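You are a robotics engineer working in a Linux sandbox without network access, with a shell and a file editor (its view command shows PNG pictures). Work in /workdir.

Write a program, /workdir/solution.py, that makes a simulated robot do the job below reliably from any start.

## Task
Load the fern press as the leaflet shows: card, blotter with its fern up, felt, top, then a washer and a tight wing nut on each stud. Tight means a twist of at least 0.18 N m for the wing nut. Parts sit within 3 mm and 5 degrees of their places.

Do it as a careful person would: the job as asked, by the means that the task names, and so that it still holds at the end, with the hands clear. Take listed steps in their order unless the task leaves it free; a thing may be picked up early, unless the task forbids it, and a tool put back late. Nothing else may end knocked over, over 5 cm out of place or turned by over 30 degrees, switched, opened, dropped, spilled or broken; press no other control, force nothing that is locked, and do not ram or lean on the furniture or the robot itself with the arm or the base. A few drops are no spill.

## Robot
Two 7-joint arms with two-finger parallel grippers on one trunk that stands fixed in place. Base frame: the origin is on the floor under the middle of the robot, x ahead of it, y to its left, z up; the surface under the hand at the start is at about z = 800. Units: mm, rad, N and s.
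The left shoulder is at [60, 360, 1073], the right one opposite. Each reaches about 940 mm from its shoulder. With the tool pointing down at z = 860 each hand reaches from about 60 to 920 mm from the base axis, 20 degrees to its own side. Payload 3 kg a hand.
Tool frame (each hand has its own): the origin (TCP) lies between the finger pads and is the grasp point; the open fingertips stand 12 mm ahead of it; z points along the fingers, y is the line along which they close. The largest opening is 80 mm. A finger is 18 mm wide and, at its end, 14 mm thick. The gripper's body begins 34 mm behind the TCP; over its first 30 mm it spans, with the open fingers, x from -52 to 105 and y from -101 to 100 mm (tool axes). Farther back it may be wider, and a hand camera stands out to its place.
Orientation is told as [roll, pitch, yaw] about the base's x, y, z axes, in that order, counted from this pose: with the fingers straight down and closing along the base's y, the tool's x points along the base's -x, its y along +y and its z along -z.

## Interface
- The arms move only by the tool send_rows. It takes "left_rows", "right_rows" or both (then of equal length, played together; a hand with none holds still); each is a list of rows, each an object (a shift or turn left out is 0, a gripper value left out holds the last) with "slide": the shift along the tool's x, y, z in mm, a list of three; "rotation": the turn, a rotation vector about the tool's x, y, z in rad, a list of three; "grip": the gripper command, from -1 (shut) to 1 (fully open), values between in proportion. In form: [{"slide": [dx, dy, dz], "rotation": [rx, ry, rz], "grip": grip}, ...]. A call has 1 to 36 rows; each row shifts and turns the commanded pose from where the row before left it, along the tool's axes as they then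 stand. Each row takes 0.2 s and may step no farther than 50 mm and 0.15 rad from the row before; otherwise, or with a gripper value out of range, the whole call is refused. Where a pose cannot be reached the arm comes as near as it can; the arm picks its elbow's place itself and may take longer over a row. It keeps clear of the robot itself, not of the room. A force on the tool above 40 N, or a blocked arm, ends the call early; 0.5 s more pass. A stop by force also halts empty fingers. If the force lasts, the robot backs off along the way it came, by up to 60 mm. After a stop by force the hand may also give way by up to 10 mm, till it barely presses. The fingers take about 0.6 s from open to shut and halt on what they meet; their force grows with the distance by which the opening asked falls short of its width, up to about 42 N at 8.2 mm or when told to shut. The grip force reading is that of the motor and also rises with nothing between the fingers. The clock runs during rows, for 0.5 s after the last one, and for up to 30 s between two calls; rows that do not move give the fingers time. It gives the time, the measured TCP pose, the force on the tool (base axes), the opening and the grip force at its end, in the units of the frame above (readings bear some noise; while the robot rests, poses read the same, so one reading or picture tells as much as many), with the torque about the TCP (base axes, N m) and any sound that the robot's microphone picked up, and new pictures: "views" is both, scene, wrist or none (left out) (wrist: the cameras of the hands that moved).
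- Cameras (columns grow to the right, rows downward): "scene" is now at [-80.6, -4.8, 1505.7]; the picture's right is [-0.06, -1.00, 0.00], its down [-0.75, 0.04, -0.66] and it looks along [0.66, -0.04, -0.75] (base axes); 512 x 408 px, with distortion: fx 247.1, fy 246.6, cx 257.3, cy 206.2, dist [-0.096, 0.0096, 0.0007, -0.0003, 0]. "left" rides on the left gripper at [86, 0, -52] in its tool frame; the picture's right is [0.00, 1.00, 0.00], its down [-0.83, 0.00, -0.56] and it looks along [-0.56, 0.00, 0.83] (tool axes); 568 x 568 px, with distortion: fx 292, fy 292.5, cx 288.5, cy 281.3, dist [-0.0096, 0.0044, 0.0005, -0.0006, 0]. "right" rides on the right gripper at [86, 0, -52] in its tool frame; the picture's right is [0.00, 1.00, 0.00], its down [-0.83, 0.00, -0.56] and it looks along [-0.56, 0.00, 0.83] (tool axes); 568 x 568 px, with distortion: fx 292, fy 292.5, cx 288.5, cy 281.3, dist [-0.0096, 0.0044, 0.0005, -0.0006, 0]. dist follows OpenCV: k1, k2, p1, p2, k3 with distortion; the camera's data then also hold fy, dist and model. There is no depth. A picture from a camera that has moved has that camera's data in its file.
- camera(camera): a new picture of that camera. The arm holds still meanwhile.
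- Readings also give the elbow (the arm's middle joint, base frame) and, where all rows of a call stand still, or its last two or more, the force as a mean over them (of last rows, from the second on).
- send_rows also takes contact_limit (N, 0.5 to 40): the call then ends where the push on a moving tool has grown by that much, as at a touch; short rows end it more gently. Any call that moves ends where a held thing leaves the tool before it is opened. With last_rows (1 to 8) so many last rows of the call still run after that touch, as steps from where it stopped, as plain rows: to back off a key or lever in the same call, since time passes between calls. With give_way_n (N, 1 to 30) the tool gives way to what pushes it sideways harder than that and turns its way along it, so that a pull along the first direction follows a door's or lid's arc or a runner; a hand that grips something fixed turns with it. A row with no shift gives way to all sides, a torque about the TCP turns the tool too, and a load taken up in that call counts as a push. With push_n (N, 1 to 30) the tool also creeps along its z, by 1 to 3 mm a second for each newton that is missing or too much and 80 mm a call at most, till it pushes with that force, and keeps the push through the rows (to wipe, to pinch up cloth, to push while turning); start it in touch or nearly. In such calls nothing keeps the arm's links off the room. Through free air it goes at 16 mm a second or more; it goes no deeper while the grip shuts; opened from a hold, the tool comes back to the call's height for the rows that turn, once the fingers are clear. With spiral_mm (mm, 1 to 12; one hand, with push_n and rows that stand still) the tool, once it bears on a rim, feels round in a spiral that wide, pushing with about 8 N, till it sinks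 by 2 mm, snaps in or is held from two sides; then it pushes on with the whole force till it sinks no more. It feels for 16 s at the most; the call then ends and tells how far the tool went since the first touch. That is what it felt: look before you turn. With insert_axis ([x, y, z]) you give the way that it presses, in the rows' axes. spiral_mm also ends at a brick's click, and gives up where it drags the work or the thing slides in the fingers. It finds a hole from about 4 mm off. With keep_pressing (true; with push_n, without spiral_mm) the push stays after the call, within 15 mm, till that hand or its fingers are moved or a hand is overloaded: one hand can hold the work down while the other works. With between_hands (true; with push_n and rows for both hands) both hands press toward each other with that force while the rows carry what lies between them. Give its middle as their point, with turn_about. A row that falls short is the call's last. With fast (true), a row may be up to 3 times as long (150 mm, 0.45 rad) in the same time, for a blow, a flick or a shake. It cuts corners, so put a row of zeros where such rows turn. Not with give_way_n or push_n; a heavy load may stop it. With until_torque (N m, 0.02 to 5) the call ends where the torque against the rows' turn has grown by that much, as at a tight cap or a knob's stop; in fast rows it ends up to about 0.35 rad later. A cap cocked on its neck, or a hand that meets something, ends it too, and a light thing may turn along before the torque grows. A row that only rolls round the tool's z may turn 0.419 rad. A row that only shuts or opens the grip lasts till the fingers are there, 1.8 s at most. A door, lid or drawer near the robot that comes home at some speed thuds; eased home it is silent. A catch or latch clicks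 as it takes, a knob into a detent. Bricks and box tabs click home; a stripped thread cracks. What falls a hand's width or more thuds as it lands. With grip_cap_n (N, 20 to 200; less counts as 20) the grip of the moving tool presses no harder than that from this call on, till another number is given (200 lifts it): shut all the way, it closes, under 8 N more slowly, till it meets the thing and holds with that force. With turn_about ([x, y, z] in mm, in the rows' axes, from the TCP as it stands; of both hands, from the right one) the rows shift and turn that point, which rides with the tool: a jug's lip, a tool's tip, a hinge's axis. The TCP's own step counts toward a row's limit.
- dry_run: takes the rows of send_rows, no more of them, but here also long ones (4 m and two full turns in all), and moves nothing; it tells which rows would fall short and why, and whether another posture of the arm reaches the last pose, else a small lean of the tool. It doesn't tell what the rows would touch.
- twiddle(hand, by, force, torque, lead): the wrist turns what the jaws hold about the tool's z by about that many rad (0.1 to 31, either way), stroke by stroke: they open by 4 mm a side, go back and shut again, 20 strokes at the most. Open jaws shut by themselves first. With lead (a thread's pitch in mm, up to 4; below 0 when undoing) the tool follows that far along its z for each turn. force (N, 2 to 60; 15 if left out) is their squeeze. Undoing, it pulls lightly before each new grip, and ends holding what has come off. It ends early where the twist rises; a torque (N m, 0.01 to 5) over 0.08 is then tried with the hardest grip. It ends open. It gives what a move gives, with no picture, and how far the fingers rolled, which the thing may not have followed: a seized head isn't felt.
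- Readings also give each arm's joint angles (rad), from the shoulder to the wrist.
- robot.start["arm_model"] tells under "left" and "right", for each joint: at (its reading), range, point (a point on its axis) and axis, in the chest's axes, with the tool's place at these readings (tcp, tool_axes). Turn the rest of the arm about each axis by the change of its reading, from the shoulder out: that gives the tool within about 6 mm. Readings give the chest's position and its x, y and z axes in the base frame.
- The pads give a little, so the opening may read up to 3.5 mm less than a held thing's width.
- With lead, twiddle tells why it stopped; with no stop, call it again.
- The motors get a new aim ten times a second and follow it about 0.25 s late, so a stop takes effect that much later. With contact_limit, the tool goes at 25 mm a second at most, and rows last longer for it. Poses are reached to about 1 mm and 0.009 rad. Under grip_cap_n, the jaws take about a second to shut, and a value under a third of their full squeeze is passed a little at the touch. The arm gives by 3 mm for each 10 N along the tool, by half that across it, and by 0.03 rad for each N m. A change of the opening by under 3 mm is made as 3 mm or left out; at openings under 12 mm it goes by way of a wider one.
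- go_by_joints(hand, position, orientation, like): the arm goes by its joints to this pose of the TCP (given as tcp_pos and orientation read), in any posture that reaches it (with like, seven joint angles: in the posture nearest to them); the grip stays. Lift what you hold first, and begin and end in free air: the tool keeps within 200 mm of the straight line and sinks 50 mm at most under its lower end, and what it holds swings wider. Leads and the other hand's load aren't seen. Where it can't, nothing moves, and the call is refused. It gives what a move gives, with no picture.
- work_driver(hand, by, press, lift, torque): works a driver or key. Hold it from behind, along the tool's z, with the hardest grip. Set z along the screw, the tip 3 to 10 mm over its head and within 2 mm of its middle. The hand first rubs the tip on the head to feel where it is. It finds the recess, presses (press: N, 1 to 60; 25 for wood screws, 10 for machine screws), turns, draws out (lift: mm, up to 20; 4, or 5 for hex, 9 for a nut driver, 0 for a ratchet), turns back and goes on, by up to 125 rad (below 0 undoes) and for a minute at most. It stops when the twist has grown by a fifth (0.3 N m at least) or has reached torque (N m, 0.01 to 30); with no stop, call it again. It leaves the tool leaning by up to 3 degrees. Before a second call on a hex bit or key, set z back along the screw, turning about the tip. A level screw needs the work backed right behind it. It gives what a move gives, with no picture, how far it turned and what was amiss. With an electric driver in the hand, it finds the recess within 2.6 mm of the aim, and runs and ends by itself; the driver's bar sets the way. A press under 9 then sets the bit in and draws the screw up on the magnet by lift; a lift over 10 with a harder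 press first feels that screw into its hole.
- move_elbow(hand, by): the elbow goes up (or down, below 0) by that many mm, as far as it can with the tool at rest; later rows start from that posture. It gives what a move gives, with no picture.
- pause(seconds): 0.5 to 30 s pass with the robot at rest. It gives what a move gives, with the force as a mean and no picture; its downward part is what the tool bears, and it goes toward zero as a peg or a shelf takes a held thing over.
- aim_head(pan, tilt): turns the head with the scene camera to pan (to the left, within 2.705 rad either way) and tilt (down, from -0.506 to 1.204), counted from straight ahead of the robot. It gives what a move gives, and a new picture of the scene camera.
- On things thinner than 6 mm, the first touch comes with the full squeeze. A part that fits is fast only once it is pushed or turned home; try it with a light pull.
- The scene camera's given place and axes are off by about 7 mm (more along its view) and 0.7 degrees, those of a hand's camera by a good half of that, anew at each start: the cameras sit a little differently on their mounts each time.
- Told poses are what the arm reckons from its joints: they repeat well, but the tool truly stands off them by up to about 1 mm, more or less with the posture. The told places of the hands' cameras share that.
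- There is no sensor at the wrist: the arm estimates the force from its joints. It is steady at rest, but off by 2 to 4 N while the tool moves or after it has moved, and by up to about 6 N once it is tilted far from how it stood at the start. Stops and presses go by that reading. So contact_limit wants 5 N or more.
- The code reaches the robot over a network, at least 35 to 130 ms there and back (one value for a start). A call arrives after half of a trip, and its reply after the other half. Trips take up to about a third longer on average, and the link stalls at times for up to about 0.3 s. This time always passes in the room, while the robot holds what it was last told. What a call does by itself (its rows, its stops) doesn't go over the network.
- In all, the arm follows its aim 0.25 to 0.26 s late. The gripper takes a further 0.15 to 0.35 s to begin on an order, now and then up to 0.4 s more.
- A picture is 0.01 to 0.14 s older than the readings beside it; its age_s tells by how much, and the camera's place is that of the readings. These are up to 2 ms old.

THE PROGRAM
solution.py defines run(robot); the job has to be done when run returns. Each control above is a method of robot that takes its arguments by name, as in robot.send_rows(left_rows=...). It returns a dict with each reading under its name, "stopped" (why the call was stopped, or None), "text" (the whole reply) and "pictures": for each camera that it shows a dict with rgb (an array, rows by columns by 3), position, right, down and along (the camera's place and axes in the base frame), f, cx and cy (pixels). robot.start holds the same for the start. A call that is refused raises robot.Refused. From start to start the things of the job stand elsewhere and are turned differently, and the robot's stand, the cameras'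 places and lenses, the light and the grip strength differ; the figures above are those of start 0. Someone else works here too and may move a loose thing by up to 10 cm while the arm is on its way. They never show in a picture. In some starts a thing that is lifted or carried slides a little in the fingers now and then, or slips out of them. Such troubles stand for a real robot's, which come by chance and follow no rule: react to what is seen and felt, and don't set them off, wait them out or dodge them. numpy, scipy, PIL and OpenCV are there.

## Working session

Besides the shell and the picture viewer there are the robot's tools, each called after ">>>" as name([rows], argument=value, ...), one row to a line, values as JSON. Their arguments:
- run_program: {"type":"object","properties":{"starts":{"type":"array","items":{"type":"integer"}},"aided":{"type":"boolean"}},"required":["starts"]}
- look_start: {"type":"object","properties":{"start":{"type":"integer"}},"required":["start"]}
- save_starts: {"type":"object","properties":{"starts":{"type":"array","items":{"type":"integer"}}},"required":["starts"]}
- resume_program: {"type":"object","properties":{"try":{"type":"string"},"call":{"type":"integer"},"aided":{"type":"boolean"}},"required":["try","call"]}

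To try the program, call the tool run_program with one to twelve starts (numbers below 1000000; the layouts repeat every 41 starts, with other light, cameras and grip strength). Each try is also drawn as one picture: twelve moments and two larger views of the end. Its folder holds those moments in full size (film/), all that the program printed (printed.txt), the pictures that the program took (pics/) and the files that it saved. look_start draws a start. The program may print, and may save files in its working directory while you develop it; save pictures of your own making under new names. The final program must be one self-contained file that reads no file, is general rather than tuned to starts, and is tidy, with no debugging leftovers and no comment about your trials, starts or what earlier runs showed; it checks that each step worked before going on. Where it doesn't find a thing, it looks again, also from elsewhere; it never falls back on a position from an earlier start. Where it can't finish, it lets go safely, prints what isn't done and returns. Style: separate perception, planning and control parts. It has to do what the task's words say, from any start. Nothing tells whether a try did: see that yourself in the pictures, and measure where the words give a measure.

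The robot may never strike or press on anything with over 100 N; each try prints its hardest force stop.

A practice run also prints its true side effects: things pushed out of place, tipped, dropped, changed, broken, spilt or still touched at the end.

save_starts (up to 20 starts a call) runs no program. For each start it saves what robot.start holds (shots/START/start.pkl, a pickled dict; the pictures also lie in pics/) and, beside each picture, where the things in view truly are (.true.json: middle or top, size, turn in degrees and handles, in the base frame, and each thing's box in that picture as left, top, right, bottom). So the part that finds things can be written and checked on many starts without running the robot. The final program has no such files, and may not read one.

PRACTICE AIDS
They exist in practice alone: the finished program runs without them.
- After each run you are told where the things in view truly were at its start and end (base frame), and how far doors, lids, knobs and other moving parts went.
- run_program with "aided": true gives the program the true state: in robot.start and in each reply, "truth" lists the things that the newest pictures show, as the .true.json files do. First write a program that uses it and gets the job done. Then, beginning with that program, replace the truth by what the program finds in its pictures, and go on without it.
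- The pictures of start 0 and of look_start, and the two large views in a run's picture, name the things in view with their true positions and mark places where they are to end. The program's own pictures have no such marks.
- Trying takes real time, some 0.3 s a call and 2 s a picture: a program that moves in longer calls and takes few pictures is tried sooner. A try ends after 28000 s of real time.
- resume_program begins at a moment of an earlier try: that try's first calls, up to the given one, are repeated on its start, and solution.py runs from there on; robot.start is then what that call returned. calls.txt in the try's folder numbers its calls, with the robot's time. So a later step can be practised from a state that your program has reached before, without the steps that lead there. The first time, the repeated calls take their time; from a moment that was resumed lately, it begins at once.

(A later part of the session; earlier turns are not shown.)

>>> run_program(starts=[37,13,15,20,28,29,38,25])

```text
start 37: the program ran to its end; ended at 254 s after 108 calls; force stops 0; side effects: fern card is still touched; picture: runs/031_start37/film.png
truly, at the start (base frame, mm): brown backing card middle [545.0, -365.0, 879.0], turned -90.0 degrees; fern blotter middle [435.0, -365.0, 879.0], turned -90.0 degrees; blue felt pad middle [490.0, -365.0, 879.0], turned -90.0 degrees; press top middle [480.0, 65.0, 839.0], turned -90.0 degrees; washer middle [330.0, -125.0, 818.0], turned -90.0 degrees; washer middle [330.0, -175.0, 818.0], turned -90.0 degrees; washer middle [330.0, -225.0, 818.0], turned -90.0 degrees; wing nut middle [318.0, -27.0, 816.0], turned 116.0 degrees; wing nut middle [272.0, -202.0, 807.0], turned 100.0 degrees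; wing nut middle [301.0, -298.0, 816.0], turned -60.0 degrees; wing nut middle [400.0, -336.0, 816.0], turned -122.0 degrees; fern press leaflet middle [730.0, 40.0, 933.0], turned -90.0 degrees; press base middle [475.0, -150.0, 838.0], turned -90.0 degrees; fern press board middle [430.0, -150.0, 814.0], turned -90.0 degrees
truly, at the end (base frame, mm): brown backing card middle [483.0, -148.0, 1010.0], turned -107.0 degrees; fern blotter middle [435.0, -365.0, 879.0], turned -90.0 degrees; blue felt pad middle [490.0, -365.0, 879.0], turned -90.0 degrees; press top middle [480.0, 65.0, 839.0], turned -90.0 degrees; washer middle [330.0, -75.0, 818.0], turned -90.0 degrees; washer middle [330.0, -125.0, 818.0], turned -90.0 degrees; washer middle [330.0, -175.0, 818.0], turned -90.0 degrees; washer middle [330.0, -225.0, 818.0], turned -90.0 degrees; wing nut middle [318.0, -27.0, 816.0], turned 116.0 degrees; wing nut middle [272.0, -202.0, 807.0], turned 100.0 degrees; wing nut middle [301.0, -298.0, 816.0], turned -60.0 degrees; wing nut middle [400.0, -336.0, 816.0], turned -122.0 degrees; press base middle [475.0, -150.0, 838.0], turned -90.0 degrees; fern press board middle [430.0, -150.0, 814.0], turned -90.0 degrees; staple gun lever middle [575.0, 678.0, 937.0], turned to -0.0 degrees (shut 0.0, open 22.0); unstapled canvas middle [370.0, 650.0, 810.0], turned 90.0 degrees
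truly, parts that move: staple gun lever turns from 0 (shut) to 22 (open) degrees: -0 at the start, -0 to -0 on the way, -0 at the end

start 13: the program ran to its end; ended at 270 s after 107 calls; force stops 0; side effects: none; picture: runs/031_start13/film.png
truly, at the start (base frame, mm): brown backing card middle [695.0, -265.0, 879.0], turned -90.0 degrees; fern blotter middle [585.0, -265.0, 879.0], turned -90.0 degrees; blue felt pad middle [640.0, -265.0, 879.0], turned -90.0 degrees; press top middle [630.0, 165.0, 839.0], turned -90.0 degrees; washer middle [480.0, 25.0, 818.0], turned -90.0 degrees; washer middle [480.0, -25.0, 818.0], turned -90.0 degrees; washer middle [480.0, -75.0, 818.0], turned -90.0 degrees; washer middle [480.0, -125.0, 818.0], turned -90.0 degrees; wing nut middle [563.0, 53.0, 816.0], turned 163.0 degrees; wing nut middle [440.0, -31.0, 816.0], turned -34.0 degrees; wing nut middle [446.0, -302.0, 816.0], turned -44.0 degrees; wing nut middle [529.0, -278.0, 816.0], turned -158.0 degrees; fern press leaflet middle [886.0, 145.0, 933.0], turned -88.0 degrees; press base middle [625.0, -50.0, 838.0], turned -90.0 degrees; fern press board middle [580.0, -50.0, 814.0], turned -90.0 degrees
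truly, at the end (base frame, mm): brown backing card middle [764.0, -171.0, 808.0], turned -17.0 degrees; fern blotter middle [585.0, -265.0, 879.0], turned -90.0 degrees; blue felt pad middle [635.0, -265.0, 879.0], turned -90.0 degrees; press top middle [630.0, 165.0, 839.0], turned -90.0 degrees; washer middle [480.0, 25.0, 818.0], turned -90.0 degrees; washer middle [480.0, -25.0, 818.0], turned -90.0 degrees; washer middle [480.0, -75.0, 818.0], turned -90.0 degrees; washer middle [480.0, -125.0, 818.0], turned -90.0 degrees; wing nut middle [563.0, 53.0, 816.0], turned 163.0 degrees; wing nut middle [440.0, -31.0, 816.0], turned -34.0 degrees; wing nut middle [446.0, -302.0, 816.0], turned -44.0 degrees; wing nut middle [529.0, -278.0, 816.0], turned -158.0 degrees; unstapled canvas middle [520.0, 750.0, 810.0], turned 90.0 degrees; tube tray middle [460.0, -850.0, 815.0], turned 90.0 degrees
solution.py:633: RuntimeWarning: Mean of empty slice.
  return edge_map[(view.bins(points, tangents), *view.index(view.project(points)))].mean()
  ret = ret.dtype.type(ret / rcount)

start 15: the program ran to its end; ended at 390 s after 209 calls; force stops 0; side effects: none; picture: runs/031_start15/film.png
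truly, at the start (base frame, mm): brown backing card middle [695.0, -215.0, 879.0], turned -90.0 degrees; fern blotter middle [585.0, -215.0, 879.0], turned -90.0 degrees; blue felt pad middle [640.0, -215.0, 879.0], turned -90.0 degrees; press top middle [630.0, 215.0, 839.0], turned -90.0 degrees; washer middle [480.0, 75.0, 818.0], turned -90.0 degrees; washer middle [480.0, 25.0, 818.0], turned -90.0 degrees; washer middle [480.0, -25.0, 818.0], turned -90.0 degrees; washer middle [480.0, -75.0, 818.0], turned -90.0 degrees; wing nut middle [480.0, 260.0, 818.0], turned -120.0 degrees; wing nut middle [442.0, -31.0, 816.0], turned -64.0 degrees; fern press leaflet middle [861.0, 199.0, 933.0], turned -90.0 degrees; press base middle [625.0, 0.0, 838.0], turned -90.0 degrees; fern press board middle [580.0, 0.0, 814.0], turned -90.0 degrees
truly, at the end (base frame, mm): brown backing card middle [626.0, 0.0, 828.0], turned -90.0 degrees; fern blotter middle [626.0, 0.0, 832.0], turned 0.0 degrees; blue felt pad middle [625.0, 0.0, 837.0], turned 0.0 degrees; press top middle [630.0, 215.0, 839.0], turned -90.0 degrees; washer middle [480.0, 75.0, 818.0], turned -90.0 degrees; washer middle [480.0, 25.0, 818.0], turned -90.0 degrees; washer middle [480.0, -25.0, 818.0], turned -90.0 degrees; washer middle [480.0, -75.0, 818.0], turned -90.0 degrees; wing nut middle [480.0, 260.0, 818.0], turned -120.0 degrees; wing nut middle [442.0, -31.0, 816.0], turned -64.0 degrees; wing nut middle [736.0, -169.0, 807.0], turned -69.0 degrees; wing nut middle [739.0, -239.0, 807.0], turned -10.0 degrees; tube tray middle [460.0, -800.0, 815.0], turned 90.0 degrees; unstapled canvas middle [520.0, 800.0, 810.0], turned 90.0 degrees

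start 20: the program ran to its end; ended at 478 s after 249 calls; force stops 0; side effects: none; picture: runs/031_start20/film.png
truly, at the start (base frame, mm): brown backing card middle [645.0, -215.0, 879.0], turned -90.0 degrees; fern blotter middle [535.0, -215.0, 879.0], turned -90.0 degrees; blue felt pad middle [590.0, -215.0, 879.0], turned -90.0 degrees; press top middle [580.0, 215.0, 839.0], turned -90.0 degrees; washer middle [430.0, 75.0, 818.0], turned -90.0 degrees; washer middle [430.0, 25.0, 818.0], turned -90.0 degrees; washer middle [430.0, -25.0, 818.0], turned -90.0 degrees; washer middle [430.0, -75.0, 818.0], turned -90.0 degrees; wing nut middle [430.0, 260.0, 818.0], turned -120.0 degrees; wing nut middle [382.0, 10.0, 816.0], turned 172.0 degrees; wing nut middle [467.0, -146.0, 816.0], turned -145.0 degrees; wing nut middle [376.0, -151.0, 809.0], turned 92.0 degrees; fern press leaflet middle [852.0, 205.0, 933.0], turned -90.0 degrees; press base middle [575.0, 0.0, 838.0], turned -90.0 degrees; fern press board middle [530.0, 0.0, 814.0], turned -90.0 degrees
truly, at the end (base frame, mm): brown backing card middle [600.0, -7.0, 828.0], turned 82.0 degrees; fern blotter middle [600.0, -7.0, 832.0], turned 84.0 degrees; blue felt pad middle [598.0, -8.0, 837.0], turned 171.0 degrees; press top middle [580.0, 215.0, 839.0], turned -90.0 degrees; washer middle [430.0, 75.0, 818.0], turned -90.0 degrees; washer middle [418.0, 24.0, 814.0], turned -98.0 degrees; washer middle [430.0, -25.0, 818.0], turned -90.0 degrees; washer middle [430.0, -75.0, 818.0], turned -90.0 degrees; wing nut middle [430.0, 260.0, 818.0], turned -120.0 degrees; wing nut middle [373.0, -8.0, 809.0], turned 101.0 degrees; wing nut middle [465.0, -147.0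, 816.0], turned -145.0 degrees; wing nut middle [376.0, -151.0, 809.0], turned 92.0 degrees; tube tray middle [410.0, -800.0, 815.0], turned 90.0 degrees; unstapled canvas middle [470.0, 800.0, 810.0], turned 90.0 degrees; staple gun lever middle [675.0, 828.0, 937.0], turned to -0.0 degrees (shut 0.0, open 22.0); rinsing jar middle [670.0, -620.0, 850.0], turned 90.0 degrees
truly, parts that move: staple gun lever turns from 0 (shut) to 22 (open) degrees: -0 at the start, -0 to -0 on the way, -0 at the end
solution.py:633: RuntimeWarning: Mean of empty slice.
  return edge_map[(view.bins(points, tangents), *view.index(view.project(points)))].mean()
  ret = ret.dtype.type(ret / rcount)

start 28: the program ran to its end; ended at 400 s after 211 calls; force stops 0; side effects: none; picture: runs/031_start28/film.png
truly, at the start (base frame, mm): brown backing card middle [595.0, -315.0, 879.0], turned -90.0 degrees; fern blotter middle [485.0, -315.0, 879.0], turned -90.0 degrees; blue felt pad middle [540.0, -315.0, 879.0], turned -90.0 degrees; press top middle [530.0, 115.0, 839.0], turned -90.0 degrees; washer middle [380.0, -25.0, 818.0], turned -90.0 degrees; washer middle [380.0, -75.0, 818.0], turned -90.0 degrees; washer middle [380.0, -125.0, 818.0], turned -90.0 degrees; washer middle [380.0, -175.0, 818.0], turned -90.0 degrees; wing nut middle [354.0, 42.0, 816.0], turned 172.0 degrees; wing nut middle [343.0, 2.0, 816.0], turned -71.0 degrees; wing nut middle [341.0, -256.0, 816.0], turned 57.0 degrees; wing nut middle [391.0, -284.0, 816.0], turned -142.0 degrees; fern press leaflet middle [759.0, 96.0, 933.0], turned -89.0 degrees; press base middle [525.0, -100.0, 838.0], turned -90.0 degrees; hair dryer switch middle [868.0, 462.0, 851.0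], turned to -12.0 degrees (shut -12.0, open 12.0); fern press board middle [480.0, -100.0, 814.0], turned -90.0 degrees
truly, at the end (base frame, mm): brown backing card middle [527.0, -100.0, 828.0], turned 90.0 degrees; fern blotter middle [527.0, -100.0, 832.0], turned 90.0 degrees; blue felt pad middle [526.0, -100.0, 837.0], turned 0.0 degrees; press top middle [530.0, 115.0, 839.0], turned -90.0 degrees; washer middle [380.0, -25.0, 818.0], turned -90.0 degrees; washer middle [380.0, -75.0, 818.0], turned -90.0 degrees; washer middle [380.0, -125.0, 818.0], turned -90.0 degrees; washer middle [380.0, -175.0, 818.0], turned -90.0 degrees; wing nut middle [352.0, 42.0, 816.0], turned 172.0 degrees; wing nut middle [342.0, 4.0, 816.0], turned -71.0 degrees; wing nut middle [340.0, -258.0, 816.0], turned 57.0 degrees; wing nut middle [390.0, -286.0, 816.0], turned -142.0 degrees; unstapled canvas middle [420.0, 700.0, 810.0], turned 90.0 degrees; staple gun lever middle [625.0, 727.0, 937.0], turned to -0.0 degrees (shut 0.0, open 22.0); tube tray middle [360.0, -900.0, 815.0], turned 90.0 degrees; rinsing jar middle [620.0, -720.0, 850.0], turned 90.0 degrees
truly, parts that move: hair dryer switch turns from -12 (shut) to 12 (open) degrees: -12 at the start, -12 to -12 on the way, -12 at the end; staple gun lever turns from 0 (shut) to 22 (open) degrees: -0 at the start, -0 to -0 on the way, -0 at the end
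solution.py:633: RuntimeWarning: Mean of empty slice.
  return edge_map[(view.bins(points, tangents), *view.index(view.project(points)))].mean()
  ret = ret.dtype.type(ret / rcount)

start 29: the program ran to its end; ended at 408 s after 255 calls; force stops 0; side effects: none; picture: runs/031_start29/film.png
truly, at the start (base frame, mm): brown backing card middle [695.0, -165.0, 879.0], turned -90.0 degrees; fern blotter middle [585.0, -165.0, 879.0], turned -90.0 degrees; blue felt pad middle [640.0, -165.0, 879.0], turned -90.0 degrees; press top middle [630.0, 265.0, 839.0], turned -90.0 degrees; washer middle [480.0, 125.0, 818.0], turned -90.0 degrees; washer middle [480.0, 75.0, 818.0], turned -90.0 degrees; washer middle [480.0, 25.0, 818.0], turned -90.0 degrees; washer middle [480.0, -25.0, 818.0], turned -90.0 degrees; wing nut middle [467.0, 161.0, 816.0], turned 157.0 degrees; wing nut middle [480.0, 220.0, 818.0], turned -100.0 degrees; wing nut middle [533.0, -198.0, 816.0], turned 88.0 degrees; wing nut middle [492.0, -112.0, 816.0], turned 148.0 degrees; press base middle [625.0, 50.0, 838.0], turned -90.0 degrees; fern press leaflet middle [857.0, 252.0, 933.0], turned -90.0 degrees; fern press board middle [580.0, 50.0, 814.0], turned -90.0 degrees
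truly, at the end (base frame, mm): brown backing card middle [628.0, 50.0, 828.0], turned 93.0 degrees; fern blotter middle [659.0, 41.0, 854.0], turned -96.0 degrees; blue felt pad middle [640.0, -165.0, 879.0], turned -90.0 degrees; press top middle [630.0, 265.0, 839.0], turned -90.0 degrees; washer middle [480.0, 125.0, 818.0], turned -90.0 degrees; washer middle [480.0, 75.0, 818.0], turned -90.0 degrees; washer middle [480.0, 25.0, 818.0], turned -90.0 degrees; washer middle [480.0, -25.0, 818.0], turned -90.0 degrees; wing nut middle [467.0, 161.0, 816.0], turned 157.0 degrees; wing nut middle [480.0, 220.0, 818.0], turned -100.0 degrees; wing nut middle [533.0, -198.0, 816.0], turned 88.0 degrees; wing nut middle [492.0, -112.0, 816.0], turned 148.0 degrees; tube tray middle [460.0, -750.0, 815.0], turned 90.0 degrees; unstapled canvas middle [520.0, 850.0, 810.0], turned 90.0 degrees

start 38: the program ran to its end; ended at 414 s after 225 calls; force stops 0; side effects: none; picture: runs/031_start38/film.png
truly, at the start (base frame, mm): brown backing card middle [545.0, -315.0, 879.0], turned -90.0 degrees; fern blotter middle [435.0, -315.0, 879.0], turned -90.0 degrees; blue felt pad middle [490.0, -315.0, 879.0], turned -90.0 degrees; press top middle [480.0, 115.0, 839.0], turned -90.0 degrees; washer middle [330.0, -75.0, 818.0], turned -90.0 degrees; washer middle [330.0, -125.0, 818.0], turned -90.0 degrees; washer middle [330.0, -175.0, 818.0], turned -90.0 degrees; wing nut middle [330.0, 160.0, 818.0], turned -120.0 degrees; wing nut middle [373.0, -220.0, 816.0], turned 18.0 degrees; wing nut middle [304.0, -263.0, 816.0], turned -134.0 degrees; fern press leaflet middle [730.0, 90.0, 933.0], turned -90.0 degrees; press base middle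 [475.0, -100.0, 838.0], turned -90.0 degrees; rinsing jar middle [570.0, -720.0, 850.0], turned 90.0 degrees; fern press board middle [430.0, -100.0, 814.0], turned -90.0 degrees; blunt pencil middle [664.0, -640.0, 803.0], turned 95.0 degrees; dish of linseed oil middle [840.0, -180.0, 811.0], turned 90.0 degrees
truly, at the end (base frame, mm): brown backing card middle [478.0, -99.0, 828.0], turned 90.0 degrees; fern blotter middle [478.0, -98.0, 832.0], turned 180.0 degrees; blue felt pad middle [478.0, -100.0, 837.0], turned -90.0 degrees; press top middle [480.0, 115.0, 839.0], turned -90.0 degrees; washer middle [330.0, -25.0, 818.0], turned -90.0 degrees; washer middle [330.0, -75.0, 818.0], turned -90.0 degrees; washer middle [330.0, -125.0, 818.0], turned -90.0 degrees; washer middle [330.0, -175.0, 818.0], turned -90.0 degrees; wing nut middle [330.0, 160.0, 818.0], turned -120.0 degrees; wing nut middle [375.0, -219.0, 816.0], turned 18.0 degrees; wing nut middle [305.0, -262.0, 816.0], turned -134.0 degrees; wing nut middle [461.0, -302.0, 816.0], turned -88.0 degrees; staple gun lever middle [575.0, 728.0, 937.0], turned to -0.0 degrees (shut 0.0, open 22.0); unstapled canvas middle [370.0, 700.0, 810.0], turned 90.0 degrees; rinsing jar middle [570.0, -720.0, 850.0], turned 90.0 degrees; staple gun middle [590.0, 730.0, 852.0], turned -170.0 degrees
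truly, parts that move: staple gun lever turns from 0 (shut) to 22 (open) degrees: -0 at the start, -0 to -0 on the way, -0 at the end

start 25: the program ran to its end; ended at 534 s after 287 calls; force stops 0; side effects: none; picture: runs/031_start25/film.png
truly, at the start (base frame, mm): brown backing card middle [745.0, -215.0, 879.0], turned -90.0 degrees; fern blotter middle [635.0, -215.0, 879.0], turned -90.0 degrees; blue felt pad middle [690.0, -215.0, 879.0], turned -90.0 degrees; press top middle [680.0, 215.0, 839.0], turned -90.0 degrees; washer middle [530.0, 75.0, 818.0], turned -90.0 degrees; washer middle [530.0, 25.0, 818.0], turned -90.0 degrees; washer middle [530.0, -25.0, 818.0], turned -90.0 degrees; washer middle [530.0, -75.0, 818.0], turned -90.0 degrees; wing nut middle [578.0, 121.0, 816.0], turned 75.0 degrees; wing nut middle [473.0, 1.0, 810.0], turned -10.0 degrees; wing nut middle [567.0, -146.0, 816.0], turned 84.0 degrees; wing nut middle [499.0, -217.0, 816.0], turned -18.0 degrees; press base middle [675.0, 0.0, 838.0], turned -90.0 degrees; fern press board middle [630.0, 0.0, 814.0], turned -90.0 degrees; fern press leaflet middle [891.0, 201.0, 933.0], turned -90.0 degrees
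truly, at the end (base frame, mm): brown backing card middle [677.0, 0.0, 828.0], turned 90.0 degrees; fern blotter middle [676.0, 0.0, 832.0], turned 90.0 degrees; blue felt pad middle [676.0, 0.0, 837.0], turned 0.0 degrees; press top middle [680.0, 215.0, 839.0], turned -90.0 degrees; washer middle [530.0, 75.0, 818.0], turned -90.0 degrees; washer middle [530.0, 25.0, 818.0], turned -90.0 degrees; washer middle [530.0, -25.0, 818.0], turned -90.0 degrees; washer middle [530.0, -75.0, 818.0], turned -90.0 degrees; wing nut middle [578.0, 121.0, 816.0], turned 75.0 degrees; wing nut middle [473.0, 1.0, 810.0], turned -10.0 degrees; wing nut middle [566.0, -148.0, 816.0], turned 84.0 degrees; wing nut middle [499.0, -217.0, 816.0], turned -18.0 degrees; tube tray middle [510.0, -800.0, 815.0], turned 90.0 degrees; unstapled canvas middle [570.0, 800.0, 810.0], turned 90.0 degrees
```

```bash
cd /workdir && ls && ls src dev && wc -l src/* && cat build.sh lg.sh && ls -d runs/* 2>/dev/null | tail -12
```

```text
bak
build.sh
dev
lg.sh
pics
runs
shots
solution.py
src
start0
tab.py
dev:
after1.py
aid.py
base0.py
cal0.npy
cal0left.npy
cal0right.npy
cam.py
dropsheet.py
e1.py
e2.py
e3.py
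e4.py
e5.py
e6.py
ed.py
half.py
m1.py
m2.py
m3.py
mont.py
n1.py
n2.py
n3.py
n4.py
notight.py
off.py
p1.py
s1.py
s2.py
s3.py
s4.py
s5.py
s6.py
show.py
t1.py
t2.py
t3.py
w1.py
w10.py
w11.py
w12.py
w2.py
w3.py
w4.py
w5.py
w6.py
w7.py
w8.py
w9.py
wrap.py

src:
a_geometry.py
b_vision.py
c_parts.py
c_xnuts.py
d_kin.py
e_plan.py
f_control.py
g_job.py
   158 src/a_geometry.py
   269 src/b_vision.py
   315 src/c_parts.py
    87 src/c_xnuts.py
    68 src/d_kin.py
   444 src/e_plan.py
   305 src/f_control.py
   646 src/g_job.py
  2292 total
#!/bin/bash
# build.sh            -> final solution (lines ending in "# DEV" dropped); build.sh dev [extra files] -> with logging
cd /workdir; if [ "$1" = dev ]; then shift; cat src/*.py dev/wrap.py "$@" > solution.py; else cat src/*.py | grep -v '# DEV$' > solution.py; fi
python3 -c "import runpy; runpy.run_path('solution.py')" && wc -l solution.py
#!/bin/bash
# lg.sh RUN [from-pattern] : compact log after the top is on
f=/workdir/runs/$1/out.txt
awk -v p="${2:- nut [01]\\\\.}" 'f||$0~p{f=1;print}' $f | sed -E 's/ r[0-9]+ / /; s/ +/ /g; s/Setback while trying to [a-z ]*:/SB/; s/; the commanded.*//; s/ tilt 0.0$//; s/\[ /[/g' | cut -c1-${W:-130}
runs/030_start11
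runs/030_start26
runs/030_start5
runs/030_start8
runs/031_start13
runs/031_start15
runs/031_start20
runs/031_start25
runs/031_start28
runs/031_start29
runs/031_start37
runs/031_start38
```

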